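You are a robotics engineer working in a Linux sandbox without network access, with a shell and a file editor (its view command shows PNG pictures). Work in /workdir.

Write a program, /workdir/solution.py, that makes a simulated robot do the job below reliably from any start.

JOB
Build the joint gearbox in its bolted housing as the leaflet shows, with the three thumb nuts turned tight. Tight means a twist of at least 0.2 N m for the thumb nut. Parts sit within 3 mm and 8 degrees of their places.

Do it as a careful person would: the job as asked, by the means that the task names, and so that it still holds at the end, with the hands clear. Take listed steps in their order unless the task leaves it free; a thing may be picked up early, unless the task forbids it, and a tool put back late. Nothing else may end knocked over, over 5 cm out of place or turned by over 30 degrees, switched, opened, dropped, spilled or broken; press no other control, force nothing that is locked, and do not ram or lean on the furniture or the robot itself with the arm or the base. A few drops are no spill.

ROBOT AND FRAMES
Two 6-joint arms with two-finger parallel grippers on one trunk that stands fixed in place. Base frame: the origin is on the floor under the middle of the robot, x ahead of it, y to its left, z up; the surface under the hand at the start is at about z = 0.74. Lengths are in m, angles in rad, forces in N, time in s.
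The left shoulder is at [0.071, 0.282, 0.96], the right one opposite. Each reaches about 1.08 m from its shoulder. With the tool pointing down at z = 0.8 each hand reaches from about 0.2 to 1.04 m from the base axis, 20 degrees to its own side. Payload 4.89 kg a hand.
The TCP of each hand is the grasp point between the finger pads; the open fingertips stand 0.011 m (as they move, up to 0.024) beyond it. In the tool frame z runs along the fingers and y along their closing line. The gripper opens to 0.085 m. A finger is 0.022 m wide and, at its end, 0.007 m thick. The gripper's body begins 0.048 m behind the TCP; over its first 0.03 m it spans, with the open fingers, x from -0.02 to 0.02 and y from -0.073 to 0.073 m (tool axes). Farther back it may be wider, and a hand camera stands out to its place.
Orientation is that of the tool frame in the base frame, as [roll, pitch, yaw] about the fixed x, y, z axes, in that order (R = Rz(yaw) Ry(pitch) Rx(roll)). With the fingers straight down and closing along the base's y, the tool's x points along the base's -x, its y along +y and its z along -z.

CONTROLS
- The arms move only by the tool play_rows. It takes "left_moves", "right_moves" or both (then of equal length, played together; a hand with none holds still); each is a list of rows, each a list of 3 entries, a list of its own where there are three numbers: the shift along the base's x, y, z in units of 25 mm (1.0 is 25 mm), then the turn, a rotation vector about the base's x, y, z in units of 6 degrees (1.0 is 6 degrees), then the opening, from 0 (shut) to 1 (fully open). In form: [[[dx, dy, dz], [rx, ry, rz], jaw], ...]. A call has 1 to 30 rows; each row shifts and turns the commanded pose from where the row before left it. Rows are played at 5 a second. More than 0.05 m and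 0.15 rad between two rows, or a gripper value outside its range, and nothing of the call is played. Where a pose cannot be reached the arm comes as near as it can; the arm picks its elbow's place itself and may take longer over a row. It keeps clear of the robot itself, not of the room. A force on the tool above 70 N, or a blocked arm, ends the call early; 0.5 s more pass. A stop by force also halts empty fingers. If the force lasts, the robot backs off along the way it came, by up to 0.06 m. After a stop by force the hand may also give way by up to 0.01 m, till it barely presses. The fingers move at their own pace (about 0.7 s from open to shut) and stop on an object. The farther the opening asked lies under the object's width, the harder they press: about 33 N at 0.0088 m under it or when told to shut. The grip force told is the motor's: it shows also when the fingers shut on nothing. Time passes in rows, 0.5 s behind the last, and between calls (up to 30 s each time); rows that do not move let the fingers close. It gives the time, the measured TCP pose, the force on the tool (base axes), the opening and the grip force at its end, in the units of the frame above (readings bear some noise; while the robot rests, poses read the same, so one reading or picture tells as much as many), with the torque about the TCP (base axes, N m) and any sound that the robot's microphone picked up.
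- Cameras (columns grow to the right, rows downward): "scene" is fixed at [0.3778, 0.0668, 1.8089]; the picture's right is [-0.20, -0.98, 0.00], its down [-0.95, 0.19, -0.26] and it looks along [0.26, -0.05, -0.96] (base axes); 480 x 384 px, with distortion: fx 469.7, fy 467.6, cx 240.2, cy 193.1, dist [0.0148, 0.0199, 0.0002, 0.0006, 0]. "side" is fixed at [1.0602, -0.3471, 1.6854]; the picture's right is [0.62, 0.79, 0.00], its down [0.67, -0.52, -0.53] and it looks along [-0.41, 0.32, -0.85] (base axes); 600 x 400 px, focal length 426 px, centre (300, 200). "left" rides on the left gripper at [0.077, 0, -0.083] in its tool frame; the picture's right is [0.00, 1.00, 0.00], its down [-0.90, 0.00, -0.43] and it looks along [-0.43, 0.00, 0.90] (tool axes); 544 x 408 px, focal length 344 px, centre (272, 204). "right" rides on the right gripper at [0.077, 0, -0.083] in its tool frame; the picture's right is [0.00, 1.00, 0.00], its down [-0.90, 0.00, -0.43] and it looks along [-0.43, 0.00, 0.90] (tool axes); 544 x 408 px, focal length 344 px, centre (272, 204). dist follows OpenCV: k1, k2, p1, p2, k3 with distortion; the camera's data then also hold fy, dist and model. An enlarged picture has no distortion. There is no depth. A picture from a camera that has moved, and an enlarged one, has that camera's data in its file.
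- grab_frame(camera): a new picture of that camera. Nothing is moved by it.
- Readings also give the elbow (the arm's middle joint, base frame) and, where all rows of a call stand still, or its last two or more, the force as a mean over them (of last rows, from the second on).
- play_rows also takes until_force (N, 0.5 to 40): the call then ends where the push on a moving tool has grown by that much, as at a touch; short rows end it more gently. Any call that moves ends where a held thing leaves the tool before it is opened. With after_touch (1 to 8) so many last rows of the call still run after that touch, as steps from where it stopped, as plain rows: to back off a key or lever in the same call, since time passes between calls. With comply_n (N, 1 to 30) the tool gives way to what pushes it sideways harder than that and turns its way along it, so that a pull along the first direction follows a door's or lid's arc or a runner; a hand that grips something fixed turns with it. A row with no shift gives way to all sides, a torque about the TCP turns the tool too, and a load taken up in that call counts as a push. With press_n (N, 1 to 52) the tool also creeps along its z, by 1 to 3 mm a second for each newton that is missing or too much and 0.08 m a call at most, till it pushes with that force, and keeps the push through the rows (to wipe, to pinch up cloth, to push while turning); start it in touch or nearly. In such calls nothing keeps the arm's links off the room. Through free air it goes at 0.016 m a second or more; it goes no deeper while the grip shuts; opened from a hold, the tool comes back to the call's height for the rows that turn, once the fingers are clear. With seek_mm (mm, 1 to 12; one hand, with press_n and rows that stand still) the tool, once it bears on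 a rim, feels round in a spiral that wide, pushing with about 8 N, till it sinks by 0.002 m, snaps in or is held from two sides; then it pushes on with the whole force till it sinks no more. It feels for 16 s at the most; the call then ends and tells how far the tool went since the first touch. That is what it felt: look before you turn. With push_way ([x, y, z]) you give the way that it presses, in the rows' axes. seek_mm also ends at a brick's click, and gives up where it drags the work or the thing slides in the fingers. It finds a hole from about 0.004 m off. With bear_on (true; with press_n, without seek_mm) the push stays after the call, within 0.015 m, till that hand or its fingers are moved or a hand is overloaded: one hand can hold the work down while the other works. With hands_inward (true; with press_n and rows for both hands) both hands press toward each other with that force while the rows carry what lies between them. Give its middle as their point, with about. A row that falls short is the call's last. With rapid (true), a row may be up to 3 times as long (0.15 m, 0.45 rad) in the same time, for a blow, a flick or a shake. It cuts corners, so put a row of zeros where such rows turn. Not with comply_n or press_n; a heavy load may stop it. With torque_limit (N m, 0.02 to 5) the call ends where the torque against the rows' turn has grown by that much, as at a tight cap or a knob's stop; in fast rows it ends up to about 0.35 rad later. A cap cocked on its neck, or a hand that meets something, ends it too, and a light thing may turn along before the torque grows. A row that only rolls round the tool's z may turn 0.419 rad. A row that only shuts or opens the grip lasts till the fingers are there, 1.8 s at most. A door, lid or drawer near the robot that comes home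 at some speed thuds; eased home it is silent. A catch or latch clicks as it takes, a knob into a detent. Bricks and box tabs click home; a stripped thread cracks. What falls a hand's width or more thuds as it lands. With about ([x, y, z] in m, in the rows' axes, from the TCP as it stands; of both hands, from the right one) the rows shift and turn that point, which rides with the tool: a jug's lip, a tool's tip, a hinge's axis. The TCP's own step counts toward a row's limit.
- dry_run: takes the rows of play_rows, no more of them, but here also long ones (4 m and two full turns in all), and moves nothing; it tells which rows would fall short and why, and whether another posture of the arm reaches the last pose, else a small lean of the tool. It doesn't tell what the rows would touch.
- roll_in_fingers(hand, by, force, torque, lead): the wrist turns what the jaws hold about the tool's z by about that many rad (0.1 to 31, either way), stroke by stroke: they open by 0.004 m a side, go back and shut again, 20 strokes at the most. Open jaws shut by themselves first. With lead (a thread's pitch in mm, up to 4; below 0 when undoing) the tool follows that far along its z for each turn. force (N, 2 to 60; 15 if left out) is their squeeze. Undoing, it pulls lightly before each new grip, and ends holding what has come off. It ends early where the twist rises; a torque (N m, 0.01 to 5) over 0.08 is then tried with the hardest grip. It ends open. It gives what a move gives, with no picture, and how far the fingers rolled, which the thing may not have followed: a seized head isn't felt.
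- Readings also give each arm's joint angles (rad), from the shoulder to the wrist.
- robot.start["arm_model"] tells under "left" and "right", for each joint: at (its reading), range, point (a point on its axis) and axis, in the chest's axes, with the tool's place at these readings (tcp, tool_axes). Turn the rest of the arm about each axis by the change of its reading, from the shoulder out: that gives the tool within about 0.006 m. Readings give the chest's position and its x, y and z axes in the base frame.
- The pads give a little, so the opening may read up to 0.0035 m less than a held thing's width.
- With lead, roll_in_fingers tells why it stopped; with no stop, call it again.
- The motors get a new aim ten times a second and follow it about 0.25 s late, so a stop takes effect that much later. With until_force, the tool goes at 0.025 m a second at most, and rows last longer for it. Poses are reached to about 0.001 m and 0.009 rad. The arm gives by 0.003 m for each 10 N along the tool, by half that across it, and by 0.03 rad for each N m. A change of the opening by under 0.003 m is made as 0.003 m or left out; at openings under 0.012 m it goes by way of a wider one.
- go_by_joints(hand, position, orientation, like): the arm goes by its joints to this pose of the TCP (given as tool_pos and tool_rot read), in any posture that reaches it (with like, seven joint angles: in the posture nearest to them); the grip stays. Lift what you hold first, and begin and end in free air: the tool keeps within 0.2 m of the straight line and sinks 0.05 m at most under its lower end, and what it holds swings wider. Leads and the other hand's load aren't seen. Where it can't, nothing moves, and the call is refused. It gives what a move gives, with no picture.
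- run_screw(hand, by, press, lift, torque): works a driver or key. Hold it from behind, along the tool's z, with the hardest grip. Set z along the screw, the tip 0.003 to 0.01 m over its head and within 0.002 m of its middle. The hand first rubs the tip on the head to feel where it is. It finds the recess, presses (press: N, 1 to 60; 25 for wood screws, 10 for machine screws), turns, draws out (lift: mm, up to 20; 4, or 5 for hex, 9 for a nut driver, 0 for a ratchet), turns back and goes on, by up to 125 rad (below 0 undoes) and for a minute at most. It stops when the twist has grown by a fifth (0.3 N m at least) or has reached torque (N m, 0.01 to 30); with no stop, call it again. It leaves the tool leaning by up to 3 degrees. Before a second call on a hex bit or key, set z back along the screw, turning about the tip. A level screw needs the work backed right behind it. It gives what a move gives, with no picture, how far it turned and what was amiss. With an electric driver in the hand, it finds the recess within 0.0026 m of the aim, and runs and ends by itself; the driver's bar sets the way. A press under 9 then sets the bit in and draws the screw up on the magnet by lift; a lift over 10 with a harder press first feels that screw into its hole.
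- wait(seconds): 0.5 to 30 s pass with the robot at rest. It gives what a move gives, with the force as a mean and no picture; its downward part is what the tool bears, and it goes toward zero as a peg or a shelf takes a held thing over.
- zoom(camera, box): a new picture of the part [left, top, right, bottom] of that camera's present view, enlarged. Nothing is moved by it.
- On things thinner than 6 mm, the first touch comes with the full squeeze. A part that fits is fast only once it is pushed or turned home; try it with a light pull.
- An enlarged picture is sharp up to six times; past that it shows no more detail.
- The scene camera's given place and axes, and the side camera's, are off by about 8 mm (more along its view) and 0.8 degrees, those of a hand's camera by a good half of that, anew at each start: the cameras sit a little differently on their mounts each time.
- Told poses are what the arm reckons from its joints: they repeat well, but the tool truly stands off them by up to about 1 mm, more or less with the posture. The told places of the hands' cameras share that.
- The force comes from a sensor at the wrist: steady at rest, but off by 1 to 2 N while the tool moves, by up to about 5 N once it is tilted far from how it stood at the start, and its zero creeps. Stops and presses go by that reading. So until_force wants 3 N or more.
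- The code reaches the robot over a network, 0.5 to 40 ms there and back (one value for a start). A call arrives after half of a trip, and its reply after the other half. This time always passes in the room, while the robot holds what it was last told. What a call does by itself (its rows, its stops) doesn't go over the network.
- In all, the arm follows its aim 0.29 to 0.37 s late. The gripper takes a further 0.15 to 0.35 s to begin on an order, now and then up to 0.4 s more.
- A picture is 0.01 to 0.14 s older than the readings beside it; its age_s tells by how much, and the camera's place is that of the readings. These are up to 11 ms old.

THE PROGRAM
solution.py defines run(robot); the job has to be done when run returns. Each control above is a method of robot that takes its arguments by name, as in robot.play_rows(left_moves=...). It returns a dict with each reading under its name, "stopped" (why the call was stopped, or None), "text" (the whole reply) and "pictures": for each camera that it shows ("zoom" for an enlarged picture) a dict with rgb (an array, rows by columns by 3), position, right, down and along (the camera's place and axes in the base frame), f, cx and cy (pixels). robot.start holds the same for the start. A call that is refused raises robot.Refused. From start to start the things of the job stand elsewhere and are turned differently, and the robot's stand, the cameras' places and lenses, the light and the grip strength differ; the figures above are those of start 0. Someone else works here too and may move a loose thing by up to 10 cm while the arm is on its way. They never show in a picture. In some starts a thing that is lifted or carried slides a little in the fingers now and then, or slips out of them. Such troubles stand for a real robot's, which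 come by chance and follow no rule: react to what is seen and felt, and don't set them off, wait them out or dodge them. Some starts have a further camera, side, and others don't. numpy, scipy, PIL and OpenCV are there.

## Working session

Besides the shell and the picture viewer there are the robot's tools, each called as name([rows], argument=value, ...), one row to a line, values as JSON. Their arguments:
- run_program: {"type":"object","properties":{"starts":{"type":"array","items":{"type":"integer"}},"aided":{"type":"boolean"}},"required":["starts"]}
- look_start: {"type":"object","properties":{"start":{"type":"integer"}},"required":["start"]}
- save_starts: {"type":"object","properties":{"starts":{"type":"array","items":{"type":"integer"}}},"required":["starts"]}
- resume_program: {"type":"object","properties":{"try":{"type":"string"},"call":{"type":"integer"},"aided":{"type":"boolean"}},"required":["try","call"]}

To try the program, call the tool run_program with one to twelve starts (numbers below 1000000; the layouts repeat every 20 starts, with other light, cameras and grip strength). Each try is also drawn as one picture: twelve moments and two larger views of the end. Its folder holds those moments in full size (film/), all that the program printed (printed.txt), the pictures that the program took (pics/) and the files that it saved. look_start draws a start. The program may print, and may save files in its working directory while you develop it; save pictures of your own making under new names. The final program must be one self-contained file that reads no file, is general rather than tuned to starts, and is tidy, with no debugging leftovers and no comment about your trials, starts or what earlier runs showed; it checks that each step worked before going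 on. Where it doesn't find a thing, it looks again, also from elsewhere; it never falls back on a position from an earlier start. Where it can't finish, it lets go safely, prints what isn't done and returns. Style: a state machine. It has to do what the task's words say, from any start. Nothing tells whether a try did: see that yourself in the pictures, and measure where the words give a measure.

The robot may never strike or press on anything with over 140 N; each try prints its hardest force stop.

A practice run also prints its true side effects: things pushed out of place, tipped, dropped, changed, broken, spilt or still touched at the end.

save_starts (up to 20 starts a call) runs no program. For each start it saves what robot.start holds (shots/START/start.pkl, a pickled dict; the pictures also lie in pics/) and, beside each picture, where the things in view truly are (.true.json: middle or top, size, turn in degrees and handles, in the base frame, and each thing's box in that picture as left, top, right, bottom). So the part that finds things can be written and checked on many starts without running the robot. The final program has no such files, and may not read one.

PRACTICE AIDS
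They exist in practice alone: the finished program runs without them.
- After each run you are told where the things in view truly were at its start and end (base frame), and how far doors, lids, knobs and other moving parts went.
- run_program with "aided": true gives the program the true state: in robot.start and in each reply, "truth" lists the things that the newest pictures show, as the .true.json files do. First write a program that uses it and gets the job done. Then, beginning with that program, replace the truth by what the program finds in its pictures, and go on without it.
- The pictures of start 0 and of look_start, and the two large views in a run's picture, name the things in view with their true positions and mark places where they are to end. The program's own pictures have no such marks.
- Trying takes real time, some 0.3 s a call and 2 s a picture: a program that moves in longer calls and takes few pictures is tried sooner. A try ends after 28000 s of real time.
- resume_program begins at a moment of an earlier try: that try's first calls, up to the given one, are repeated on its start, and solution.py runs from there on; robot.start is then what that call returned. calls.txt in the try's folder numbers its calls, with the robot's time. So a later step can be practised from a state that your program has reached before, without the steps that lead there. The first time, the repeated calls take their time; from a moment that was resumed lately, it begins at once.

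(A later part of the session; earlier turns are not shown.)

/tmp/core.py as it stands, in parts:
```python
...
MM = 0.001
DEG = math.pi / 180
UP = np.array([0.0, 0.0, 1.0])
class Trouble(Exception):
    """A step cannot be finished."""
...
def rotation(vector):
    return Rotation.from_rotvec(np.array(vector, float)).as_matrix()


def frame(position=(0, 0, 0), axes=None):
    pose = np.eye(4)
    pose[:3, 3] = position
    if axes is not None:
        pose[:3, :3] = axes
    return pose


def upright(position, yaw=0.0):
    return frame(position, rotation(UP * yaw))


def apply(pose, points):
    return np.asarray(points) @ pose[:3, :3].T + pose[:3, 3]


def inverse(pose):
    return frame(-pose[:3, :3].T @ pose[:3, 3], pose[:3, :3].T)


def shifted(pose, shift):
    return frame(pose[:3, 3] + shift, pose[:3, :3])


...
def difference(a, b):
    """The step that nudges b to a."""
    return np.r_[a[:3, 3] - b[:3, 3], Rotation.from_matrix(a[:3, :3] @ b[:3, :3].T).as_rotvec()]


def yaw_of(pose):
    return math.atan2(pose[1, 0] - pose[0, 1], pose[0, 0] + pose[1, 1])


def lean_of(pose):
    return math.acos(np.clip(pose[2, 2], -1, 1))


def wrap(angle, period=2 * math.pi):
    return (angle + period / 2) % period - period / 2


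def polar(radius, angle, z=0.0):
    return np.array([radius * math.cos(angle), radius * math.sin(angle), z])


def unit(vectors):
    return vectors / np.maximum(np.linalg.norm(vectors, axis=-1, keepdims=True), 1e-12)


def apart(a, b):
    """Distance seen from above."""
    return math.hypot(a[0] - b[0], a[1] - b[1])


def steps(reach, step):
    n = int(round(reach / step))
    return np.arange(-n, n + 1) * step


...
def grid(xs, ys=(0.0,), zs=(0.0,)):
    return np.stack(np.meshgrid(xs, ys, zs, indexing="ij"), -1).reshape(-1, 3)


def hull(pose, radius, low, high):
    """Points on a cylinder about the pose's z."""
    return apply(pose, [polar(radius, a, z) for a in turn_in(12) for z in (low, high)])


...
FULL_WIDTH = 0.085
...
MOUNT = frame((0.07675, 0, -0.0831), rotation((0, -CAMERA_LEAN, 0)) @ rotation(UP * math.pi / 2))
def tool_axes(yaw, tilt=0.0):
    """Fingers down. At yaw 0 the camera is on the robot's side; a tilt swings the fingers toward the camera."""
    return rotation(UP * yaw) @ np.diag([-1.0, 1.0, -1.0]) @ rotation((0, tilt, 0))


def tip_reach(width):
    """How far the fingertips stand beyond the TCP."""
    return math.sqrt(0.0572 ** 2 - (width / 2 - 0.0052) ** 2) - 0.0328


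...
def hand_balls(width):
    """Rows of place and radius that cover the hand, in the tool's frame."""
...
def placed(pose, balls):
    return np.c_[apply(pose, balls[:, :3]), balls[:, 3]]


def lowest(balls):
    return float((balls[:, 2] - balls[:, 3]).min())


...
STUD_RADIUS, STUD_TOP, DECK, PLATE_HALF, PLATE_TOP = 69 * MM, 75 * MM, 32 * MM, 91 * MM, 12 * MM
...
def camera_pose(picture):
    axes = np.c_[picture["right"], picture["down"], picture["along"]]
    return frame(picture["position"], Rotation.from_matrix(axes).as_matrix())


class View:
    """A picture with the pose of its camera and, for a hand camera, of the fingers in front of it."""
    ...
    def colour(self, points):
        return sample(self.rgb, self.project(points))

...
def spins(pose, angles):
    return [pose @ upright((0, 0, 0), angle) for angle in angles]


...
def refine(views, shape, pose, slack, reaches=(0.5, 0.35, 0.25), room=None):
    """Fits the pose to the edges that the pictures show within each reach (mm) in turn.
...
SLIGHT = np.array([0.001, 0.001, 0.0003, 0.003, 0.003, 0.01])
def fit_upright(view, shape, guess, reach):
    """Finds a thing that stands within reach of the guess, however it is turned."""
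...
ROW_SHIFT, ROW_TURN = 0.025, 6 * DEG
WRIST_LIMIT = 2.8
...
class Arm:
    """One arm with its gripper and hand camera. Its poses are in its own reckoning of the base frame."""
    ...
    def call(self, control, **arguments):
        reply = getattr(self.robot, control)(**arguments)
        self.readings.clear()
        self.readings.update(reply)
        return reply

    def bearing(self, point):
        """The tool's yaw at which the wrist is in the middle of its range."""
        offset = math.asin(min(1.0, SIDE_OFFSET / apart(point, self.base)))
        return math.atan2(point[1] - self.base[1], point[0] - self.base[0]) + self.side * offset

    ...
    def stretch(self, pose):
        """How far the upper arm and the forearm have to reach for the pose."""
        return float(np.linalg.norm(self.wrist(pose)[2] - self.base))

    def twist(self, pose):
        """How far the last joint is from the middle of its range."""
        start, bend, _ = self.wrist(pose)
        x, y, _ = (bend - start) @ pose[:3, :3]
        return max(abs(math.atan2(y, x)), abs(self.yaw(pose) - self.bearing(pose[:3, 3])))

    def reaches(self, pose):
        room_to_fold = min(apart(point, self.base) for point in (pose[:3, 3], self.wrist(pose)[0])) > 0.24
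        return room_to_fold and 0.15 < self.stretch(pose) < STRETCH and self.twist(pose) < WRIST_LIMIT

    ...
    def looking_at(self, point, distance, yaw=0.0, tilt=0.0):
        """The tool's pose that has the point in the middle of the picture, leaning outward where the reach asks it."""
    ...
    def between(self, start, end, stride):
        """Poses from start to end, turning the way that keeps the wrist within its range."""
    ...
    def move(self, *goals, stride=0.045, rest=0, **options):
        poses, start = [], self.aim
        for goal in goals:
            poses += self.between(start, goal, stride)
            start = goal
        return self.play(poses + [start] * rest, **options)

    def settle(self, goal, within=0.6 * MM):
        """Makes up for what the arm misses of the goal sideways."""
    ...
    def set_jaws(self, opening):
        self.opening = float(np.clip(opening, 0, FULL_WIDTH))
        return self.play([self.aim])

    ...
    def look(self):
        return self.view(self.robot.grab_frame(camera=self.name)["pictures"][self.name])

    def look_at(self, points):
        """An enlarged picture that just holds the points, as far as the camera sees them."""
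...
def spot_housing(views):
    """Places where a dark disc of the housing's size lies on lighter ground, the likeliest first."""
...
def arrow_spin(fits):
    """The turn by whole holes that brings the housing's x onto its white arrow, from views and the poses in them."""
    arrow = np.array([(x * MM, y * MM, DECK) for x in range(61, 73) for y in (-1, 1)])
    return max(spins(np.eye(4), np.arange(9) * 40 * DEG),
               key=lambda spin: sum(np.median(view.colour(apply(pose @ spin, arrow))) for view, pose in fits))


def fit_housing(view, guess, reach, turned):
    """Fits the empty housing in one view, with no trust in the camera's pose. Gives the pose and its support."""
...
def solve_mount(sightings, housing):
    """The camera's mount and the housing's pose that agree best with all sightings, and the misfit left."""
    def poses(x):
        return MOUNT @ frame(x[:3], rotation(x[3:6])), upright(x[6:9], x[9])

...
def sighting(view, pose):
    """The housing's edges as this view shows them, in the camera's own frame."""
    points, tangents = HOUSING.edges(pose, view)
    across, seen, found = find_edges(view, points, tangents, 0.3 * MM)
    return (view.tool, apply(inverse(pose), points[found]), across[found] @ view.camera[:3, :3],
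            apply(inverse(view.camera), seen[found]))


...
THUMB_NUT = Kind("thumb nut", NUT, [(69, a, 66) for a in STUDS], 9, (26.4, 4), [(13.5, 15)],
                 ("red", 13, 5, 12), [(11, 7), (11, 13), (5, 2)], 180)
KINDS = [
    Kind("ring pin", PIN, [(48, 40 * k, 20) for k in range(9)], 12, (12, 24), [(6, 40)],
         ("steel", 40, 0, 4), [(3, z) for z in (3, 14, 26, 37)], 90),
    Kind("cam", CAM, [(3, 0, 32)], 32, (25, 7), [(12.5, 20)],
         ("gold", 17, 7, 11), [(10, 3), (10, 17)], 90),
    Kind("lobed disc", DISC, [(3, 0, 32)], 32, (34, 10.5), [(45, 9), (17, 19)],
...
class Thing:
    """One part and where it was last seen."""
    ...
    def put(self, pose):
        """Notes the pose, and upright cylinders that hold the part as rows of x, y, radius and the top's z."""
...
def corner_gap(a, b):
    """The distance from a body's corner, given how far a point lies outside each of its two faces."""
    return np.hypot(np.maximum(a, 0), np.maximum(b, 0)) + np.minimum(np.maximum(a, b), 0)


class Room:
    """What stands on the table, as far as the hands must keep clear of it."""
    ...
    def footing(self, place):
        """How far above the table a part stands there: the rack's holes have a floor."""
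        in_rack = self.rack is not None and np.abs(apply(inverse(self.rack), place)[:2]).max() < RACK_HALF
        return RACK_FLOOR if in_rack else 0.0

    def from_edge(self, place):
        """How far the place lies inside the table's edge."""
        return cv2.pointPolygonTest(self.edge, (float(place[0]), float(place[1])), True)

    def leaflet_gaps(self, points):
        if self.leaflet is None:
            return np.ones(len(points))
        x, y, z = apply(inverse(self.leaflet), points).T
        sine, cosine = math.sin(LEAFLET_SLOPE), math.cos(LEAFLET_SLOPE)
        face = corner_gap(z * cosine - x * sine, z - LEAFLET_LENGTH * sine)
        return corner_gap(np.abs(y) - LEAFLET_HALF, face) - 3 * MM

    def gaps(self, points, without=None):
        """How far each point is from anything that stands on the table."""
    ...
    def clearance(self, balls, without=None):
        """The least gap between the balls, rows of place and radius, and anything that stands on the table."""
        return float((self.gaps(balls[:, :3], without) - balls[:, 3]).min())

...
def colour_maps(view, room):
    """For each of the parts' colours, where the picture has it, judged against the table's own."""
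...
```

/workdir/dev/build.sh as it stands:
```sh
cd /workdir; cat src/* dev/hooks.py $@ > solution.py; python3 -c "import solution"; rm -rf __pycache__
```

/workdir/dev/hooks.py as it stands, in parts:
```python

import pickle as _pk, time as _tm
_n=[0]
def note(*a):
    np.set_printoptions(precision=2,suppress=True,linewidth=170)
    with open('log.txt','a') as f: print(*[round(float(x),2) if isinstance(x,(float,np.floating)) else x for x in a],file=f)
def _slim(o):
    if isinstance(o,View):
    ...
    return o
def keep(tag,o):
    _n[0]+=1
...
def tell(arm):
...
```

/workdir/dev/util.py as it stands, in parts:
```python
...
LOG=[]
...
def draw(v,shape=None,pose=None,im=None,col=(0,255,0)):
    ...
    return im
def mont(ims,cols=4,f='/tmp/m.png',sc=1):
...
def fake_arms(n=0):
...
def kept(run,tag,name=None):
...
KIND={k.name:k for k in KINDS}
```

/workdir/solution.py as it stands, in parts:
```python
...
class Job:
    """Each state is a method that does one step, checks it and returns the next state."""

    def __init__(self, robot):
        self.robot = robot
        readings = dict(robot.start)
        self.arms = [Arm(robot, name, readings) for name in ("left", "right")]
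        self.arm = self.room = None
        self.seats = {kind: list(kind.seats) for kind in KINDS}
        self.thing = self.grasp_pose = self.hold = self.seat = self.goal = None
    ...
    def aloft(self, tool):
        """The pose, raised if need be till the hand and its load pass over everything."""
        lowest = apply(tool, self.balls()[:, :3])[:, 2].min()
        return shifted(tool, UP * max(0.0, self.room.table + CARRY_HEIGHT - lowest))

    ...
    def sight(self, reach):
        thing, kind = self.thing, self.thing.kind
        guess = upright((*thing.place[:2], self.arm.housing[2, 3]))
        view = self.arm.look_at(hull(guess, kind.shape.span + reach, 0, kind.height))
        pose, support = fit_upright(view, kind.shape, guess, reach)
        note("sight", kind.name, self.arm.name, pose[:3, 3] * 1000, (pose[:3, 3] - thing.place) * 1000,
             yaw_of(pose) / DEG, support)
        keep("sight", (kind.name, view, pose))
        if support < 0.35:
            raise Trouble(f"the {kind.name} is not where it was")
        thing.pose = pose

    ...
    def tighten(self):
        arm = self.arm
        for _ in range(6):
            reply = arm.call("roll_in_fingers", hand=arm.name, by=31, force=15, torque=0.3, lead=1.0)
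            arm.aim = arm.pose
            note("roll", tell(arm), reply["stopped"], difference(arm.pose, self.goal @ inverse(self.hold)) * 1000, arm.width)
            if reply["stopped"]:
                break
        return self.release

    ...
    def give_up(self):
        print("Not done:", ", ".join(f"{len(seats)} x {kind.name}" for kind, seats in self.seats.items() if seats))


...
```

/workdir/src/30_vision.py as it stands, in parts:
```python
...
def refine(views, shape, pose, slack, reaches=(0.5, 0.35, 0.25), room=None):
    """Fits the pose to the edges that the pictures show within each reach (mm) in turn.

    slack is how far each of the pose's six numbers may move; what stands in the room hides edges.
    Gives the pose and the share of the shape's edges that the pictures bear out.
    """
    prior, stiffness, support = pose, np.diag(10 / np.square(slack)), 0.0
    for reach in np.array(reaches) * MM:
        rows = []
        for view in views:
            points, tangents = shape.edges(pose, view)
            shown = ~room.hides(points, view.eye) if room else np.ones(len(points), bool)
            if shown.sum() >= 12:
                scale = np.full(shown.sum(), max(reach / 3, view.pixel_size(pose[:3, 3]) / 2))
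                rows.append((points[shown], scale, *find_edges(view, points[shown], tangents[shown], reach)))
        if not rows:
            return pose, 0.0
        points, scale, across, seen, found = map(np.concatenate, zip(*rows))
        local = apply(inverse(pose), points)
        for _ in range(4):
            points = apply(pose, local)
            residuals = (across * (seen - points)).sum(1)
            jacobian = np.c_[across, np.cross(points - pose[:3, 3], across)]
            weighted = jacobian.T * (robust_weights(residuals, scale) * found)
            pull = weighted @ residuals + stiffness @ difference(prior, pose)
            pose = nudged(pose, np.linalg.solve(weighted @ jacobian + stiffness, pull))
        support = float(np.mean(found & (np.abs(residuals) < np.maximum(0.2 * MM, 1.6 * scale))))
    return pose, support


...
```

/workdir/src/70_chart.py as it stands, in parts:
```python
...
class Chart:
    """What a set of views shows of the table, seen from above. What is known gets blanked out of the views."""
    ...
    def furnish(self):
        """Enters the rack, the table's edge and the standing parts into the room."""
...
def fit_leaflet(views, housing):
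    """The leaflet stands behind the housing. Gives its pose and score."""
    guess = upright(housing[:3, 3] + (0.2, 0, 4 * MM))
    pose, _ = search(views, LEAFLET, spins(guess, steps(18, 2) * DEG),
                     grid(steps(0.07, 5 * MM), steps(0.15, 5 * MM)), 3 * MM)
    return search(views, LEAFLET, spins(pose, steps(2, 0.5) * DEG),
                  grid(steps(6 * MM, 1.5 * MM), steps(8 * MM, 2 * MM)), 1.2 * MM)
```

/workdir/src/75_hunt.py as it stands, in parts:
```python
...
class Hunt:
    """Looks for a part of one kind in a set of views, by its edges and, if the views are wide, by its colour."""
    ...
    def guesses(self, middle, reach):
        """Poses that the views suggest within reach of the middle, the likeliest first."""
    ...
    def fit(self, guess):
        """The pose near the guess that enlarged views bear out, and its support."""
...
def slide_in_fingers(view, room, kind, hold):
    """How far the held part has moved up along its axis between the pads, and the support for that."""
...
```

```bash
cd /workdir && cat > src/80_plan.py <<'E'
# ---------------------------------------------------------------- planning a grasp and its placing

CARRY_HEIGHT = 92 * MM
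APPROACH_GAP, RELEASE_GAP, TIGHT_GAP = 6 * MM, 4 * MM, 2.5 * MM
ENOUGH_ROOM = 8 * MM
STEEPEST = math.cos(62 * DEG)


class Grasp:
    """A pose of the tool in which the jaws close on a width, coming down with a gap on either side."""

    def __init__(self, tool, width, gap, worth):
        self.tool, self.width, self.gap, self.worth = tool, width, gap, worth


def gripping(kind, place, yaw, tilt):
    """The tool's pose in which the pads hold a part that stands at the place."""
    axes, pad = tool_axes(yaw, tilt), 6 * MM
    on_axis = place + UP * (kind.tips + 11 * MM * abs(math.sin(tilt)) + pad * math.cos(tilt))
    return frame(on_axis - axes[:, 2] * (tip_reach(kind.width) - pad), axes)


def merit(arm, tool, gap):
    """Room round the fingers counts most; then an arm that is neither stretched nor wound up."""
    return min(gap, ENOUGH_ROOM) - 0.5 * MM * arm.twist(tool) - 0.05 * max(0.0, arm.stretch(tool) - 0.77)


def within_reach(arm, room, tool):
    """Whether the arm reaches the pose, and the height for carrying above it."""
    lift = max(0.0, room.table + CARRY_HEIGHT + 0.055 - tool[2, 3])
    return arm.reaches(tool) and arm.reaches(shifted(tool, UP * lift))


def standing_grasps(arm, room, thing):
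    """Grasps from above for a part that stands, the best first."""
    kind, found = thing.kind, []
    for tilt in (0.0,) if kind is THUMB_NUT else (0.0, -0.3):
        for yaw in arm.bearing(thing.place) + steps(WRIST_LIMIT - 0.1, 0.1):
            tool = gripping(kind, thing.place, yaw, tilt)
            if within_reach(arm, room, tool):
                gap = room.clearance(arm.balls(tool, kind.width + 2 * APPROACH_GAP), thing)
                found.append(Grasp(tool, kind.width, APPROACH_GAP, merit(arm, tool, gap) + 10 * MM * tilt))
    return sorted(found, key=lambda grasp: -grasp.worth)


def seating(arm, room, thing, hold, seats):
    """The merit, the seat and the part's pose in it that suit a part held so, or None."""
    kind, found = thing.kind, []
    for seat in seats:
        for pose in spins(arm.housing @ seat, turn_in(kind.shape.folds or 36)):
            tool = pose @ inverse(hold)
            if within_reach(arm, room, tool):
                gap = room.clearance(arm.balls(tool, kind.width + 2 * RELEASE_GAP), thing)
                found.append((merit(arm, tool, gap) - 0.01 * apart(thing.place, pose[:3, 3]), seat, pose))
    return max(found, key=lambda row: row[0], default=None)


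def seating_grasp(arm, room, thing, seats):
    """The best grasp from which the arm can also seat the thing, or None."""
    return next((grasp for grasp in standing_grasps(arm, room, thing)[:12]
                 if seating(arm, room, thing, inverse(grasp.tool) @ thing.pose, seats)), None)


def route(arm, room, goal):
    """Waypoints to the goal: straight if that is clear, else round the near side of the leaflet."""
    def leaflet_gap(pose):
        balls = arm.balls(pose, FULL_WIDTH / 2)
        return (room.leaflet_gaps(balls[:, :3]) - balls[:, 3]).min()

    start = arm.aim
    least = min(15 * MM, leaflet_gap(start) - MM, leaflet_gap(goal) - MM)
    for back in np.arange(0, 0.3, 0.05):
        x = max(start[0, 3], goal[0, 3]) - back
        way = [frame((min(x, end[0, 3]), *end[1:3, 3]), end[:3, :3]) for end in (start, goal) if back] + [goal]
        if all(leaflet_gap(pose) > least for a, b in zip([start] + way, way) for pose in arm.between(a, b, 0.02)):
            return way
    raise Trouble("no clear way past the leaflet")


# ---------------------------------------------------------------- picking up a stray part and standing it on the table

def rests(kind, hold, width):
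    """The ways to put down a part held so, standing before lying: whether it stands, and its pose over the origin."""
    approach, found = hold[2, :3], []
    downs = [-UP, UP] if kind.reversible else [-UP]
    if kind.rolls and abs(approach[2]) < 0.9:
        downs.append(unit(approach * (1, 1, 0)))
    for down in downs:
        if down @ approach > STEEPEST:
            side = unit(np.cross(down, UP)) if abs(down[2]) < 0.5 else np.array([0.0, 1.0, 0.0])
            axes, stands = np.array([np.cross(down, side), side, -down]), abs(down[2]) > 0.5
            pose = frame(UP * (kind.height / 2 if stands else kind.radius), axes) @ frame(-UP * kind.height / 2)
            if lowest(placed(pose @ inverse(hold), hand_balls(round(width, 3)))) > 1.5 * MM:
                found.append((stands, pose))
    return found


def stray_holds(kind, level):
    """Tool poses in the part's frame, with the width gripped and the grip's quality, for a part that leans so."""
    start = kind.bulk[:-1, 1].max(initial=5 * MM if kind is THUMB_NUT else 0.0)
    heights = np.linspace(start, kind.height, 5)[1:-1]
    ways = [(tool_axes(spin, tilt), kind.width, heights) for spin in turn_in(24) for tilt in turn_in(24)]
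    if kind.rolls:
        ways += [(tool_axes(spin + math.pi / 2, math.pi / 2) @ rotation(UP * roll), kind.height, [kind.height / 2])
                 for spin in turn_in(24) for roll in (-math.pi / 2, math.pi / 2)]
    for axes, width, spots in ways:
        _, closing, approach = level[2] @ axes
        if abs(closing) < 0.27 and -approach > STEEPEST:
            for height in spots:
                for x, _, depth in grid((-7, 0, 7), zs=(3.5, 6, 10)) * MM:
                    tool = frame(UP * height - axes @ (x, 0, tip_reach(width) - depth), axes)
                    quality = 0.2 * depth - 0.1 * abs(x) - 0.05 * abs(height - kind.height / 2) - 6 * MM * abs(closing)
                    yield tool, width, quality - 2 * MM * approach


def stray_grasps(arm, room, thing):
    """Grasps for a part in any pose, the best first; those count most from which it can be stood up."""
    kind, axis, found = thing.kind, thing.pose[:3, 2], []
    level = rotation(UP * math.atan2(axis[1], axis[0])) @ rotation((0, lean_of(thing.pose), 0))
    pose = frame(thing.place, level)
    for hold, width, quality in stray_holds(kind, level):
        tool = pose @ hold
        if not within_reach(arm, room, tool):
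            continue
        balls = arm.balls(tool, width + 2 * TIGHT_GAP)
        x, y, z = apply(inverse(pose), balls[:, :3]).T
        own = min((corner_gap(np.hypot(x, y) - radius, np.maximum(z - height, -z)) - balls[:, 3]).min()
                  for radius, height in kind.bulk)
        if min(own, lowest(balls) - room.table) < 1.2 * MM:
            continue
        ways, gap = rests(kind, inverse(hold), width), room.clearance(balls, thing)
        if ways and gap > -TIGHT_GAP:
            beside = room.clearance(balls + (0, 0, 4 * MM, 0), thing)
            worth = merit(arm, tool, beside / 2) + quality + 8 * MM * ways[0][0] + 8 * min(0.0, gap - 1.2 * MM)
            found.append(Grasp(tool, width, np.clip(beside / 2 + MM, TIGHT_GAP, APPROACH_GAP), worth))
    return sorted(found, key=lambda grasp: -grasp.worth)


def free_spot(arm, room, kind, hold, width):
    """The pose at a free spot of the table in which the held part is best put down, or None."""
    spots = room.housing[:3, 3] + grid(np.arange(-0.24, 0.1, 0.02), steps(0.44, 0.02))
    space = np.minimum(room.gaps(spots), [room.from_edge(spot) - 0.03 for spot in spots]) - kind.shape.span
    worth = 0.1 * np.minimum(space, 0.06) - 0.01 * np.linalg.norm(spots - arm.aim[:3, 3], axis=1)
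    worth -= 0.01 * np.linalg.norm(spots - room.housing[:3, 3], axis=1)
    order = [i for i in np.argsort(-worth) if space[i] > 12 * MM]
    for _, rest in rests(kind, hold, width):
        for some in (order[:40:2], order[40::8]):
            found = []
            for i in some:
                for pose in (upright(spots[i], yaw) @ rest for yaw in turn_in(12)):
                    tool = pose @ inverse(hold)
                    if within_reach(arm, room, tool):
                        gap = room.clearance(arm.balls(tool, width + 2 * APPROACH_GAP))
                        if gap > ENOUGH_ROOM and lowest(arm.balls(tool, width)) > room.table + MM:
                            found.append((worth[i] + merit(arm, tool, gap), pose))
            if found:
                return max(found, key=lambda row: row[0])[1]
    return None


E
cat > src/90_job.py <<'E'
# ---------------------------------------------------------------- the job, as a state machine

CALIBRATION_VIEWS = [  # aim x and y from the housing, distance, yaw, tilt
    (0, 0, 0.32, 0, 0.2), (0, 0, 0.23, 0, 0), (0, 0, 0.23, -1.3, 0), (0, 0, 0.23, 0, 0.4), (0, 0, 0.23, 1.3, 0),
    (0, 0, 0.26, 0, -0.3), (0, 0.07, 0.25, 0, 0), (0, -0.07, 0.25, 0, 0), (-0.06, 0, 0.27, 0, 0)]
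SURVEY_AIMS = [(0, 0), (-0.08, 0.15), (0.14, 0.15), (0.14, 0.39), (-0.08, 0.39)]
ROUND_VIEWS = [(-1.4, 0.05), (0, 0), (0, 0.45), (0, 0.8), (1.4, 0.05)]  # yaw, tilt
SEARCH_REACH = 0.13
NUT_TORQUE = 0.3
PATIENCE = 30


class Job:
    """Each state is a method that does one step, checks it and returns the next state."""

    def __init__(self, robot):
        self.robot = robot
        readings = dict(robot.start)
        self.arms = [Arm(robot, name, readings) for name in ("left", "right")]
        self.arm = self.room = self.housing = None
        self.seats = {kind: list(kind.seats) for kind in KINDS}
        self.leaflet_views, self.survey_views = [], []
        self.thing = self.grasp = self.hold = self.seat = self.goal = None
        self.direct = False
        self.lost, self.places, self.guesses, self.failed = None, [], [], []
        self.troubles = 0

    def run(self):
        state = self.find_housing
        while state:
            try:
                state = state()
            except (Trouble, self.robot.Refused) as trouble:
                print(f"Trouble in {state.__name__}: {trouble}")
                note("TROUBLE", self.arms[0].readings["time"], state.__name__, trouble)
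                self.troubles += 1
                state = self.recover if self.troubles < PATIENCE else self.give_up

    # -- moves and looks that the states share

    def go(self, *goals, **options):
        stopped = self.arm.move(*goals, **options)
        if stopped:
            raise Trouble(stopped)

    def holding(self):
        return self.hold is not None and self.arm.width > self.grasp.width - 5 * MM

    def aloft(self, tool):
        """The pose, raised if need be till the hand and its load pass over everything."""
        low = lowest(self.arm.balls(tool, self.arm.width))
        if self.hold is not None:
            kind = self.thing.kind
            low = min(low, hull(tool @ self.hold, kind.radius, 0, kind.height)[:, 2].min())
        return shifted(tool, UP * max(0.0, self.room.table + CARRY_HEIGHT - low))

    def rise(self, **options):
        if self.aloft(self.arm.aim)[2, 3] > self.arm.aim[2, 3] + 2 * MM:
            self.go(self.aloft(self.arm.aim), stride=0.02, **options)

    def travel(self, goal, rest=2):
        self.rise()
        arm, stride = self.arm, 0.04 if self.hold is None else 0.025
        way = [arm.aim] + route(arm, self.room, goal)
        self.go(*(self.aloft(pose) for a, b in zip(way, way[1:]) for pose in arm.between(a, b, stride)), rest=rest)

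    def park(self):
        goal = frame((0.5, self.arm.side * 0.52, 1.05), tool_axes(0))
        if self.room:
            self.travel(goal, 0)
        else:
            self.go(goal)

    def switch(self, arm):
        if self.arm not in (arm, None):
            self.park()
        self.arm = arm

    def look_round(self, point, distance, look):
        """Views of the point from all sides that the arm can get to."""
        arm, views = self.arm, []
        arm.opening = 0.0
        for yaw, tilt in ROUND_VIEWS[::1 if arm.yaw(arm.aim) < 0 else -1]:
            tool = self.aloft(arm.looking_at(point, distance, yaw, tilt))
            if arm.reaches(tool) and self.room.clearance(arm.balls(tool, 0.0)) > 8 * MM:
                self.travel(tool)
                views.append(look())
        return views

    def sight(self, reach):
        """Looks closely at the thing from where the hand is, and notes where it is now."""
        thing, kind, arm = self.thing, self.thing.kind, self.arm
        view = arm.look_at(hull(thing.pose, kind.shape.span + reach, 0, kind.height))
        if self.direct:
            guess = upright((*thing.place[:2], arm.housing[2, 3] + self.room.footing(thing.place)))
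            pose, support = fit_upright(view, kind.shape, guess, reach)
        else:
            view.holding = True
            pose, _ = search([view], kind.shape, [thing.pose], grid(*[steps(reach, reach / 8)] * 2), reach / 10)
            pose, support = refine([view], kind.shape, pose, SLIGHT, room=self.room)
        note("sight", kind.name, arm.name, pose[:3, 3] * 1000, (pose[:3, 3] - thing.place) * 1000, support)
        keep("sight", (kind.name, view, pose))
        if support < 0.35:
            raise Trouble(f"the {kind.name} is not where it was")
        thing.put(pose)

    def height_left(self):
        """How far the held part is above its goal, with any slide in the fingers allowed for."""
        arm, kind = self.arm, self.thing.kind
        if not self.holding():
            raise Trouble(f"the {kind.name} has slipped out")
        view = arm.look_at(hull(arm.pose @ self.hold, kind.shape.span + 4 * MM, -8 * MM, kind.height + 4 * MM))
        slide, support = slide_in_fingers(view, self.room, kind, self.hold)
        note("held", slide * 1000, support)
        keep("held", (kind.name, view, self.hold))
        if support < 0.3:
            raise Trouble(f"the {kind.name} has turned in the fingers")
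        if abs(slide) > 1.5 * MM:
            self.hold = self.hold @ frame(UP * slide)
        return (arm.pose @ self.hold)[2, 3] - self.goal[2, 3]

    def lower(self):
        """Lowers the held part toward its goal till it touches. Gives how far above the goal it is."""
        arm = self.arm
        left = (arm.aim @ self.hold)[2, 3] - self.goal[2, 3]
        touched = arm.move(shifted(arm.aim, -UP * (left + 8 * MM)), stride=2.5 * MM, until_force=6)
        note("down", (touched or "")[20:70], difference(arm.pose @ self.hold, self.goal) * 1000, arm.force)
        if not self.holding():
            raise Trouble(f"the {self.thing.kind.name} has slipped out")
        return (arm.pose @ self.hold)[2, 3] - self.goal[2, 3]

    def let_go(self, gap):
        self.arm.set_jaws(self.grasp.width + 2 * gap)
        self.hold = None
        self.rise(rest=2)

    def count_seated(self, thing, seat):
        self.room.built.append(thing)
        self.seats[thing.kind] = [other for other in self.seats[thing.kind] if other is not seat]
        self.thing = None

    def begin_search(self, kind, place):
        """The search begins at the place and then covers the table, the nearest pieces first."""
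        room = self.room
        pieces = room.housing[:3, 3] + grid(np.arange(-2, 3) * 0.17, steps(0.8, 0.2))
        pieces = [piece for piece in pieces if room.from_edge(piece) > 0.0 and room.leaflet_gaps(piece[None])[0] > 0]
        self.places = [np.r_[place[:2], room.table]] + sorted(pieces, key=lambda piece: apart(piece, place))
        self.lost, self.thing, self.guesses = kind, None, []
        return self.search

    # -- states: getting to know the table

    def find_housing(self):
        pictures = [self.robot.grab_frame(camera=name)["pictures"][name]
                    for name in ("scene", "side") if name in self.robot.start["pictures"]]
        views = [arm.look() for arm in self.arms] + [View(picture, camera_pose(picture)) for picture in pictures]
        places = [place for place in spot_housing(views) if all(apart(place, other) > 0.04 for other in self.places)]
        self.places = self.places + places[:1] if places else []
        if not places:
            raise Trouble("the housing does not show")
        self.housing = upright(places[0])
        self.arm = self.arm or self.arms[0]
        return self.calibrate

    def calibrate(self):
        """Finds the housing, and the camera's true mount, as the next arm reckons them."""
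        self.switch(next(arm for arm in self.arms[::-1] if arm.housing is None))
        arm, housing, sightings, fits, misfit = self.arm, self.housing, [], [], 1.0
        arm.opening = 0.0
        for dx, dy, distance, yaw, tilt in CALIBRATION_VIEWS:
            first = not sightings
            self.go(arm.looking_at(housing[:3, 3] + (dx, dy, DECK), distance, yaw, tilt), rest=2)
            view = arm.look_at(hull(housing, 0.12 if first else 0.088, DECK, DECK))
            pose, support = fit_housing(view, housing, 0.05 if first else 0.016, first)
            note("cal", support)
            if support > 0.3:
                sightings.append(sighting(view, pose))
                fits.append((view, pose))
                arm.mount, housing, misfit = solve_mount(sightings, pose if first else housing)
            elif first:
                raise Trouble("the housing is not where it seemed to be")
        note(arm.name, len(sightings), housing[:3, 3] * 1000, yaw_of(housing) / DEG, misfit * 1000)
        if len(sightings) < 5 or misfit > 0.5 * MM:
            arm.mount = MOUNT
            raise Trouble("the views of the housing disagree")
        arm.housing = self.housing = housing @ arrow_spin(fits)
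        self.room = self.room or Room(arm.housing)
        return self.survey

    def survey(self):
        arm, room, middle = self.arm, self.room, self.room.housing[:3, 3]
        self.travel(arm.looking_at(middle + (0.25, arm.side * 0.08, 0.1), 0.43, 0, -0.15))
        self.leaflet_views.append(arm.look())
        for dx, dy in SURVEY_AIMS:
            self.travel(arm.looking_at(middle + (dx, arm.side * dy, 0), 0.39, 0, 0.35))
            self.survey_views.append(arm.look())
        if any(arm.housing is None for arm in self.arms):
            return self.calibrate
        keep("survey", (self.leaflet_views, self.survey_views, room.housing))
        room.leaflet = fit_leaflet(self.leaflet_views, room.housing)
        Chart(self.survey_views, room, middle + (0.07, 0, 0), (0.37, 0.8)).furnish()
        note("survey", len(room.loose), room.rack is not None, room.edge.min(0), room.edge.max(0))
        return self.choose

    # -- states: fitting one part

    def choose(self):
        kind = next((kind for kind in KINDS if self.seats[kind]), None)
        if kind is None:
            return self.finish
        things = [thing for thing in self.room.loose if thing.kind is kind]
        if not things:
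            return self.begin_search(kind, self.room.housing[:3, 3])
        offers = [(grasp.worth - 4 * MM * apart(thing.place, arm.base) - (arm is not self.arm) * 0.8 * MM, arm, thing)
                  for thing in things for arm in self.arms for grasp in standing_grasps(arm, self.room, thing)[:1]]
        for _, arm, thing in sorted(offers, key=lambda offer: -offer[0]):
            grasp = seating_grasp(arm, self.room, thing, self.seats[kind])
            if grasp and grasp.worth > -2 * MM:
                self.switch(arm)
                self.thing, self.grasp, self.direct = thing, grasp, True
                return self.inspect
        self.thing = things[0]
        self.room.loose.remove(self.thing)
        return self.fetch

    def inspect(self):
        """Looks at the part from above and settles on the grasp."""
        arm, thing = self.arm, self.thing
        arm.opening = self.grasp.width + 2 * self.grasp.gap
        self.travel(self.grasp.tool)
        self.sight(12 * MM)
        self.grasp = seating_grasp(arm, self.room, thing, self.seats[thing.kind])
        if not self.grasp:
            raise Trouble(f"the {thing.kind.name} cannot be brought to its seat")
        note("merit", self.grasp.worth * 1000, "yaw", arm.yaw(self.grasp.tool))
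        return self.pick

    def pick(self):
        arm, thing, grasp = self.arm, self.thing, self.grasp
        arm.opening = grasp.width + 2 * grasp.gap
        top = max(post[3] for post in thing.posts)
        above = UP * (top + 12 * MM - lowest(arm.balls(grasp.tool, grasp.width)))
        self.go(self.aloft(shifted(grasp.tool, above)), shifted(grasp.tool, above), stride=0.03, rest=2)
        before = thing.place
        self.sight(4 * MM)
        tool = shifted(grasp.tool, thing.place - before)
        self.go(shifted(tool, above), rest=1)
        arm.settle(shifted(tool, above))
        self.failed.append(tool)
        if arm.move(shifted(arm.aim, -above), stride=5 * MM, until_force=6):
            note("touch", difference(arm.pose, tool) * 1000, arm.force)
            if arm.pose[2, 3] > tool[2, 3] + 2.5 * MM:
                raise Trouble("the fingers met something on the way down")
            self.go(shifted(arm.aim, UP * MM))
        arm.set_jaws(0)
        note("grip", arm.width * 1000, difference(arm.pose, tool) * 1000, arm.force)
        if not -4.5 * MM < arm.width - grasp.width < 1.5 * MM:
            arm.set_jaws(grasp.width + 2 * grasp.gap)
            raise Trouble(f"the fingers missed the {thing.kind.name}")
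        self.failed.pop()
        self.hold = inverse(arm.pose) @ thing.pose
        self.hold[1, 3] -= apply(self.hold, UP * thing.kind.height / 2)[1]
        if thing in self.room.loose:
            self.room.loose.remove(thing)
        return self.carry if self.direct else self.set_aside

    def carry(self):
        """Brings the part over its seat; the wrist does its turning before the part is over the housing."""
        arm, thing = self.arm, self.thing
        chosen = seating(arm, self.room, thing, self.hold, self.seats[thing.kind])
        if not chosen:
            raise Trouble(f"no seat for the {thing.kind.name} is in reach")
        _, self.seat, self.goal = chosen
        self.go(shifted(arm.aim, UP * 10 * MM), stride=5 * MM)
        over = self.aloft(self.goal @ inverse(self.hold))
        way = (thing.place - self.goal[:3, 3]) * (1, 1, 0)
        beside = shifted(over, unit(way) * min(np.linalg.norm(way), 0.12))
        if arm.reaches(beside) and self.room.clearance(arm.balls(beside, arm.width)) > ENOUGH_ROOM:
            self.travel(beside, 0)
        self.travel(over)
        self.height_left()
        return self.insert

    def insert(self):
        arm, kind = self.arm, self.thing.kind
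        above = shifted(self.goal @ inverse(self.hold), UP * (kind.entry + 4 * MM))
        self.go(above, stride=0.02, rest=2)
        arm.settle(above)
        deep_enough = 2.5 * MM + (kind.entry - 3 * MM if kind is THUMB_NUT else 0.0)
        left = self.lower()
        for _ in range(2):
            if abs(left) < deep_enough or self.height_left() < deep_enough:
                break
            arm.play([arm.aim] * 2, press_n=10, seek_mm=4)
            arm.aim = arm.pose
            note("SEEK", tell(arm), difference(arm.pose @ self.hold, self.goal) * 1000, arm.force)
            self.lower()
            left = self.height_left()
        if (arm.pose @ self.hold)[2, 3] - self.goal[2, 3] > deep_enough:
            raise Trouble(f"the {kind.name} does not go in")
        return self.tighten if kind is THUMB_NUT else self.release

    def tighten(self):
        arm = self.arm
        for _ in range(5):
            reply = arm.call("roll_in_fingers", hand=arm.name, by=31, force=15, torque=NUT_TORQUE, lead=1.0)
            arm.aim = arm.pose
            note("roll", tell(arm), reply["stopped"], difference(arm.pose @ self.hold, self.goal) * 1000, arm.width)
            if reply["stopped"]:
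                break
        if "torque asked for" not in (reply["stopped"] or ""):
            self.let_go(RELEASE_GAP)
            raise Trouble("the thumb nut does not come tight")
        return self.release

    def release(self):
        """Lets go and looks whether the part sits in its place."""
        thing, kind = self.thing, self.thing.kind
        thing.put(self.goal)
        self.let_go(RELEASE_GAP)
        view = self.arm.look_at(hull(self.goal, kind.shape.span + 12 * MM, 0, kind.height))
        height, support = height_over(view, self.room, kind, self.goal)
        note("seated", height * 1000, support)
        keep("seated", (kind.name, view, self.goal))
        if support < 0.5 or height > (1.7 if kind is THUMB_NUT else 2.8) * MM:
            raise Trouble(f"the {kind.name} does not sit in its place")
        self.count_seated(thing, self.seat)
        return self.choose

    # -- states: putting things right

    def recover(self):
        if self.room is None:
            return self.look_elsewhere
        if self.room.edge is None:
            return self.calibrate if any(arm.housing is None for arm in self.arms) else self.survey
        keep("trouble", ("t", self.arm.look()))
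        if self.holding():
            return self.set_aside
        if self.thing is None:
            return self.search if self.lost else self.choose
        place = self.thing.middle if self.hold is None else (self.arm.pose @ self.hold)[:3, 3]
        self.hold = None
        if self.thing in self.room.loose:
            self.room.loose.remove(self.thing)
        return self.begin_search(self.thing.kind, place)

    def look_elsewhere(self):
        """Gives the cameras a new view of the table."""
        for self.arm in self.arms:
            self.arm.opening = 0.0
            y = self.arm.side * (0.5, 0.3, 0.4)[self.troubles % 3]
            self.go(frame((0.5, y, 1.12), tool_axes(-self.arm.side * 0.8, -0.2)), rest=2)
        self.arm = self.arms[0]
        return self.find_housing

    def search(self):
        """Looks round the next place where the lost part may be."""
        if not self.places:
            print(f"The {self.lost.name} is nowhere to be seen.")
            return self.give_up
        place = self.places.pop(0)
        self.switch(min(self.arms, key=lambda arm: apart(arm.base, place) - 0.15 * (arm is self.arm)))
        views = self.look_round(place + UP * 0.02, 0.34, self.arm.look)
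        keep("round", (self.lost.name, views, place, dump(self.room)))
        self.guesses = Hunt(views, self.room, self.lost, wide=True).guesses(place, SEARCH_REACH)[:3]
        note("search", self.lost.name, place, len(views), [guess[:3, 3] * 1000 for guess in self.guesses])
        return self.examine

    def examine(self):
        """Looks closely at the next guess, and sorts out whether the part is seated, stands or has to be fetched."""
        if not self.guesses:
            return self.search
        kind, room = self.lost, self.room
        thing = Thing(kind, self.guesses.pop(0))
        outline = hull(thing.pose, kind.shape.span + 8 * MM, -8 * MM, kind.height + 8 * MM)
        views = self.look_round(thing.middle, 0.25, lambda: self.arm.look_at(outline))
        keep("close", (kind.name, views, thing.pose, dump(self.room)))
        pose, support = Hunt(views, room, kind, wide=False).fit(thing.pose)
        thing.put(pose)
        note("examine", thing.middle * 1000, lean_of(pose) / DEG, support)
        if support < 0.45 or any(np.linalg.norm(thing.middle - other.middle) < kind.radius
                                 for other in room.loose + room.built if other.kind is kind):
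            return self.examine
        self.thing, self.lost = thing, None
        for seat in self.seats[kind]:
            if kind is not THUMB_NUT and sits_in(thing, self.arm.housing @ seat):
                self.count_seated(thing, seat)
                return self.choose
        if lean_of(pose) < 6 * DEG and abs(pose[2, 3] - room.table - room.footing(thing.place)) < 3 * MM:
            thing.put(upright((*thing.middle[:2], room.table + room.footing(thing.place)), yaw_of(pose)))
            room.loose.append(thing)
            self.thing = None
            return self.choose
        return self.fetch

    def fetch(self):
        """Settles on a grasp for a part that cannot be taken to its seat from where it is."""
        for arm in sorted(self.arms, key=lambda arm: arm is not self.arm):
            grasps = [grasp for grasp in stray_grasps(arm, self.room, self.thing)
                      if all(np.linalg.norm(difference(grasp.tool, tool) * (1, 1, 1, 0.02, 0.02, 0.02)) > 8 * MM
                             for tool in self.failed)]
            note("fetch", arm.name, len(grasps), [(g.worth * 1000, g.width, g.gap, g.tool[:3, 2]) for g in grasps[:1]])
            if grasps:
                self.switch(arm)
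                self.grasp, self.direct = grasps[0], False
                arm.opening = self.grasp.width + 2 * self.grasp.gap
                self.travel(self.grasp.tool, 0)
                return self.pick
        print(f"The {self.thing.kind.name} lies where the fingers cannot get at it.")
        return self.give_up

    def set_aside(self):
        """Puts the held part down on a free spot, standing if the grasp allows it."""
        arm, thing = self.arm, self.thing
        self.goal = free_spot(arm, self.room, thing.kind, self.hold, self.grasp.width)
        if self.goal is None:
            self.let_go(self.grasp.gap)
            raise Trouble(f"there is no free spot for the {thing.kind.name}")
        note("aside", self.goal[:3, 3] * 1000, lean_of(self.goal) / DEG)
        self.rise(until_force=20)
        tool = self.goal @ inverse(self.hold)
        self.travel(tool, 0)
        self.go(shifted(tool, UP * 12 * MM), stride=0.02)
        left = self.lower()
        self.go(shifted(arm.aim, UP * 0.5 * MM))
        thing.put(self.goal)
        self.let_go(APPROACH_GAP)
        if abs(left) > 6 * MM or abs(self.goal[2, 2]) < 0.9:
            return self.begin_search(thing.kind, thing.middle)
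        thing.put(upright((*thing.middle[:2], self.room.table), yaw_of(self.goal)))
        self.room.loose.append(thing)
        self.thing = None
        return self.choose

    # -- states: the end

    def finish(self):
        self.park()
        print("The gearbox is built, and its thumb nuts are tight.")

    def give_up(self):
        for step in (self.set_aside, self.park) if self.holding() else (self.park,):
            try:
                step()
            except (Trouble, self.robot.Refused) as trouble:
                print(f"Trouble in {step.__name__}: {trouble}")
                self.arm.set_jaws(self.arm.width + 2 * RELEASE_GAP)
                self.hold = None
        print("Not fitted:", ", ".join(f"{len(seats)} x {kind.name}" for kind, seats in self.seats.items() if seats))


def run(robot):
    Job(robot).run()
E
cat >> src/75_hunt.py <<'E'
def height_over(view, room, kind, goal):
    """How far above the goal the part sits, and the support for that."""
    shifts = grid(steps(0.5, 0.5), steps(0.5, 0.5), np.arange(-3, 15, 0.25)) * MM
    pose, support = refine([view], kind.shape, search([view], kind.shape, [goal], shifts, 0.3 * MM)[0], SLIGHT, room=room)
    return pose[2, 3] - goal[2, 3], support


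def sits_in(thing, seat):
    folds = thing.kind.shape.folds
    turned = abs(wrap(yaw_of(thing.pose) - yaw_of(seat), 2 * math.pi / folds)) if folds else 0.0
    return np.linalg.norm(thing.place - seat[:3, 3]) < 2.5 * MM and max(lean_of(thing.pose), turned) < 6 * DEG


E
python3 - <<'E'
def sub(f,a,b,n=1):
    s=open(f).read(); assert a in s,(f,a); open(f,'w').write(s.replace(a,b,n))
f='/workdir/src/70_chart.py'
sub(f,'Gives its pose and score.','Gives its pose.')
sub(f,'steps(8 * MM, 2 * MM)), 1.2 * MM)','steps(8 * MM, 2 * MM)), 1.2 * MM)[0]')
E
cat >> dev/hooks.py <<'E'
def dump(room):
    return {'housing':room.housing,'rack':room.rack,'leaflet':room.leaflet,'edge':room.edge,'loose':[(t.kind.name,t.pose) for t in room.loose],'built':[(t.kind.name,t.pose) for t in room.built]}
E
cat >> dev/util.py <<'E'
def undump(d):
    r=Room(d['housing']); r.rack,r.leaflet,r.edge=d['rack'],d['leaflet'],d['edge']
    r.loose=[Thing(KIND[n],p) for n,p in d['loose']]; r.built=[Thing(KIND[n],p) for n,p in d['built']]; return r
E
cat > dev/drop.py <<'E'

# practice only: the fingers are opened on the way now and then, to get dropped parts to practise on
import random as _r
CHANCE={'ring pin':0.33}
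_seen={}
_carry=Job.carry
def carry(self):
    k=self.thing.kind.name
    if not hasattr(self,'rng'): self.rng=_r.Random(int(self.robot.start['pictures']['left']['rgb'].sum()))
    self.arm.drop=None
    n=_seen.get(k,0)
    if self.rng.random()<CHANCE.get(k,0.5) and n<(3 if k=='ring pin' else 1):
        _seen[k]=n+1
        self.arm.drop=self.rng.uniform(0.04,0.12+apart(self.thing.place,self.room.housing[:3,3])-(0.03 if len(self.thing.kind.seats)>1 else 0))
    return _carry(self)
Job.carry=carry
_play=Arm.play
def play(self,poses,**o):
    if getattr(self,'drop',None) is not None:
        if 'until_force' in o: self.drop=None
        else:
            last=self.aim
            for i,p in enumerate(poses):
                self.drop-=np.linalg.norm(p[:3,3]-last[:3,3]); last=p
                if self.drop<0:
                    self.drop=None; rows=[]; w=self.width+0.006
                    for j,q in enumerate(poses[:i+2]):
                        s=difference(q,self.aim); self.aim=q
                        rows.append([(s[:3]/ROW_SHIFT).tolist(),(s[3:]/ROW_TURN).tolist(),0 if j<i-2 else w/FULL_WIDTH])
                    rows+=[[[0,0,0],[0,0,0],w/FULL_WIDTH]]*3
                    for f in range(0,len(rows),30): self.call('play_rows',**{self.name+'_moves':rows[f:f+30]})
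                    self.aim=self.pose; self.set_jaws(0)
                    return 'PRACTICE DROP'
    return _play(self,poses,**o)
Arm.play=play
E
sh dev/build.sh dev/drop.py
cat > /tmp/a.py <<'E'
import sys; sys.path.insert(0,'/workdir/dev')
from util import *
run='013_start9'
LV,SV,H=next(kept(run,'survey')); room=Room(H); room.leaflet=fit_leaflet(LV,H)
t0=time.time(); Chart(SV,room,H[:3,3]+(.07,0,0),(.37,.8)).furnish(); print(time.time()-t0,len(room.loose),room.edge.T)
room.loose=[t for t in room.loose if t.kind.name!='ring pin' or apart(t.place,(.786,.11))<.01]
room.built=[Thing(KINDS[0],g) for _,v,g in kept(run,'seated')][:7]
V=next(kept(run,'near'))[1]; k=KINDS[0]
t0=time.time(); G=Hunt(V,room,k,True).guesses(np.array([.735,.226,.74]),.13); print(time.time()-t0,LOG[-1])
for g in G[:3]: print(Thing(k,g).middle*1000,lean_of(g)/DEG)
mont([draw(v,k.shape,G[0]) for v in V],3)
arm=fake_arms(9)[0]; th=Thing(k,G[0]); t0=time.time(); S=stray_grasps(arm,room,th); print(time.time()-t0,len(S))
for g in S[:5]: print(g.worth*1000,g.width,g.gap,g.tool[:3,2],g.tool[:3,0],(inverse(g.tool)@th.pose@frame(UP*.02))[:3,3]*1000)
g=S[0]; hold=inverse(g.tool)@th.pose; arm.aim=g.tool; t0=time.time(); p=free_spot(arm,room,k,hold,g.width); print(time.time()-t0,p,p@inverse(hold))
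E
python3 /tmp/a.py
```

```text
12.213598251342773 19 [[ 0.9   0.98  0.98  0.93  0.36  0.36  0.36  0.66]
 [ 0.75  0.58  0.56 -0.55 -0.55 -0.55  0.75  0.75]]
36.70079255104065 ('guesses', [np.float64(1.32), np.float64(1.34), np.float64(1.23), np.float64(1.4), np.float64(1.4), np.float64(1.41), np.float64(1.38), np.float64(1.2), np.float64(1.23), np.float64(1.36), np.float64(1.32), np.float64(1.13), np.float64(1.24), 1.03, np.float64(1.32), np.float64(0.89)])
[686.   105.   762.11] 39.53113993142515
[687.   110.   771.11] 40.90327264485829
[687.   111.   771.11] 43.78960636020837
2.8762028217315674 0Traceback (most recent call last):
  File "/tmp/a.py", line 14, in <module>
    g=S[0]; hold=inverse(g.tool)@th.pose; arm.aim=g.tool; t0=time.time(); p=free_spot(arm,room,k,hold,g.width); print(time.time()-t0,p,p@inverse(hold))
      ~^^^
IndexError: list index out of range
```

```bash
cd /workdir && cat > /tmp/a.py <<'E'
import sys; sys.path.insert(0,'/workdir/dev')
from util import *
ims=[]
for run in('013_start9','013_start17','013_start18'):
    LV,SV,H=next(kept(run,'survey')); room=Room(H)
    v=list(kept(run,'near'))[0][1][0]; m=colour_maps(v,room)
    ims+=[draw(v),np.dstack([m['steel']*255,m['black']*255,m['steel']*255]).astype(np.uint8)]
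    pts=lambda r,z,aa:np.array([apply(H,polar(r*MM,a*DEG,z*MM)) for a in aa])
    print(run,'deck',np.median(v.colour(pts(25,32,range(0,360,20))),0),'plate',np.median(v.colour(pts(97,12,range(45,360,90))),0),'table',np.median(v.colour(pts(150,0,range(0,360,20))),0))
mont(ims,2,sc=1)
E
python3 /tmp/a.py
```

```text
013_start9 deck [67.17 67.36 67.29] plate [76.44 75.37 71.5 ] table [60.73 54.64 42.62]
013_start17 deck [0. 0. 0.] plate [61.07 61.16 63.54] table [0. 0. 0.]
013_start18 deck [45.9  40.25 31.92] plate [122.01 122.76 123.29] table [116.71 106.5   86.12]
```

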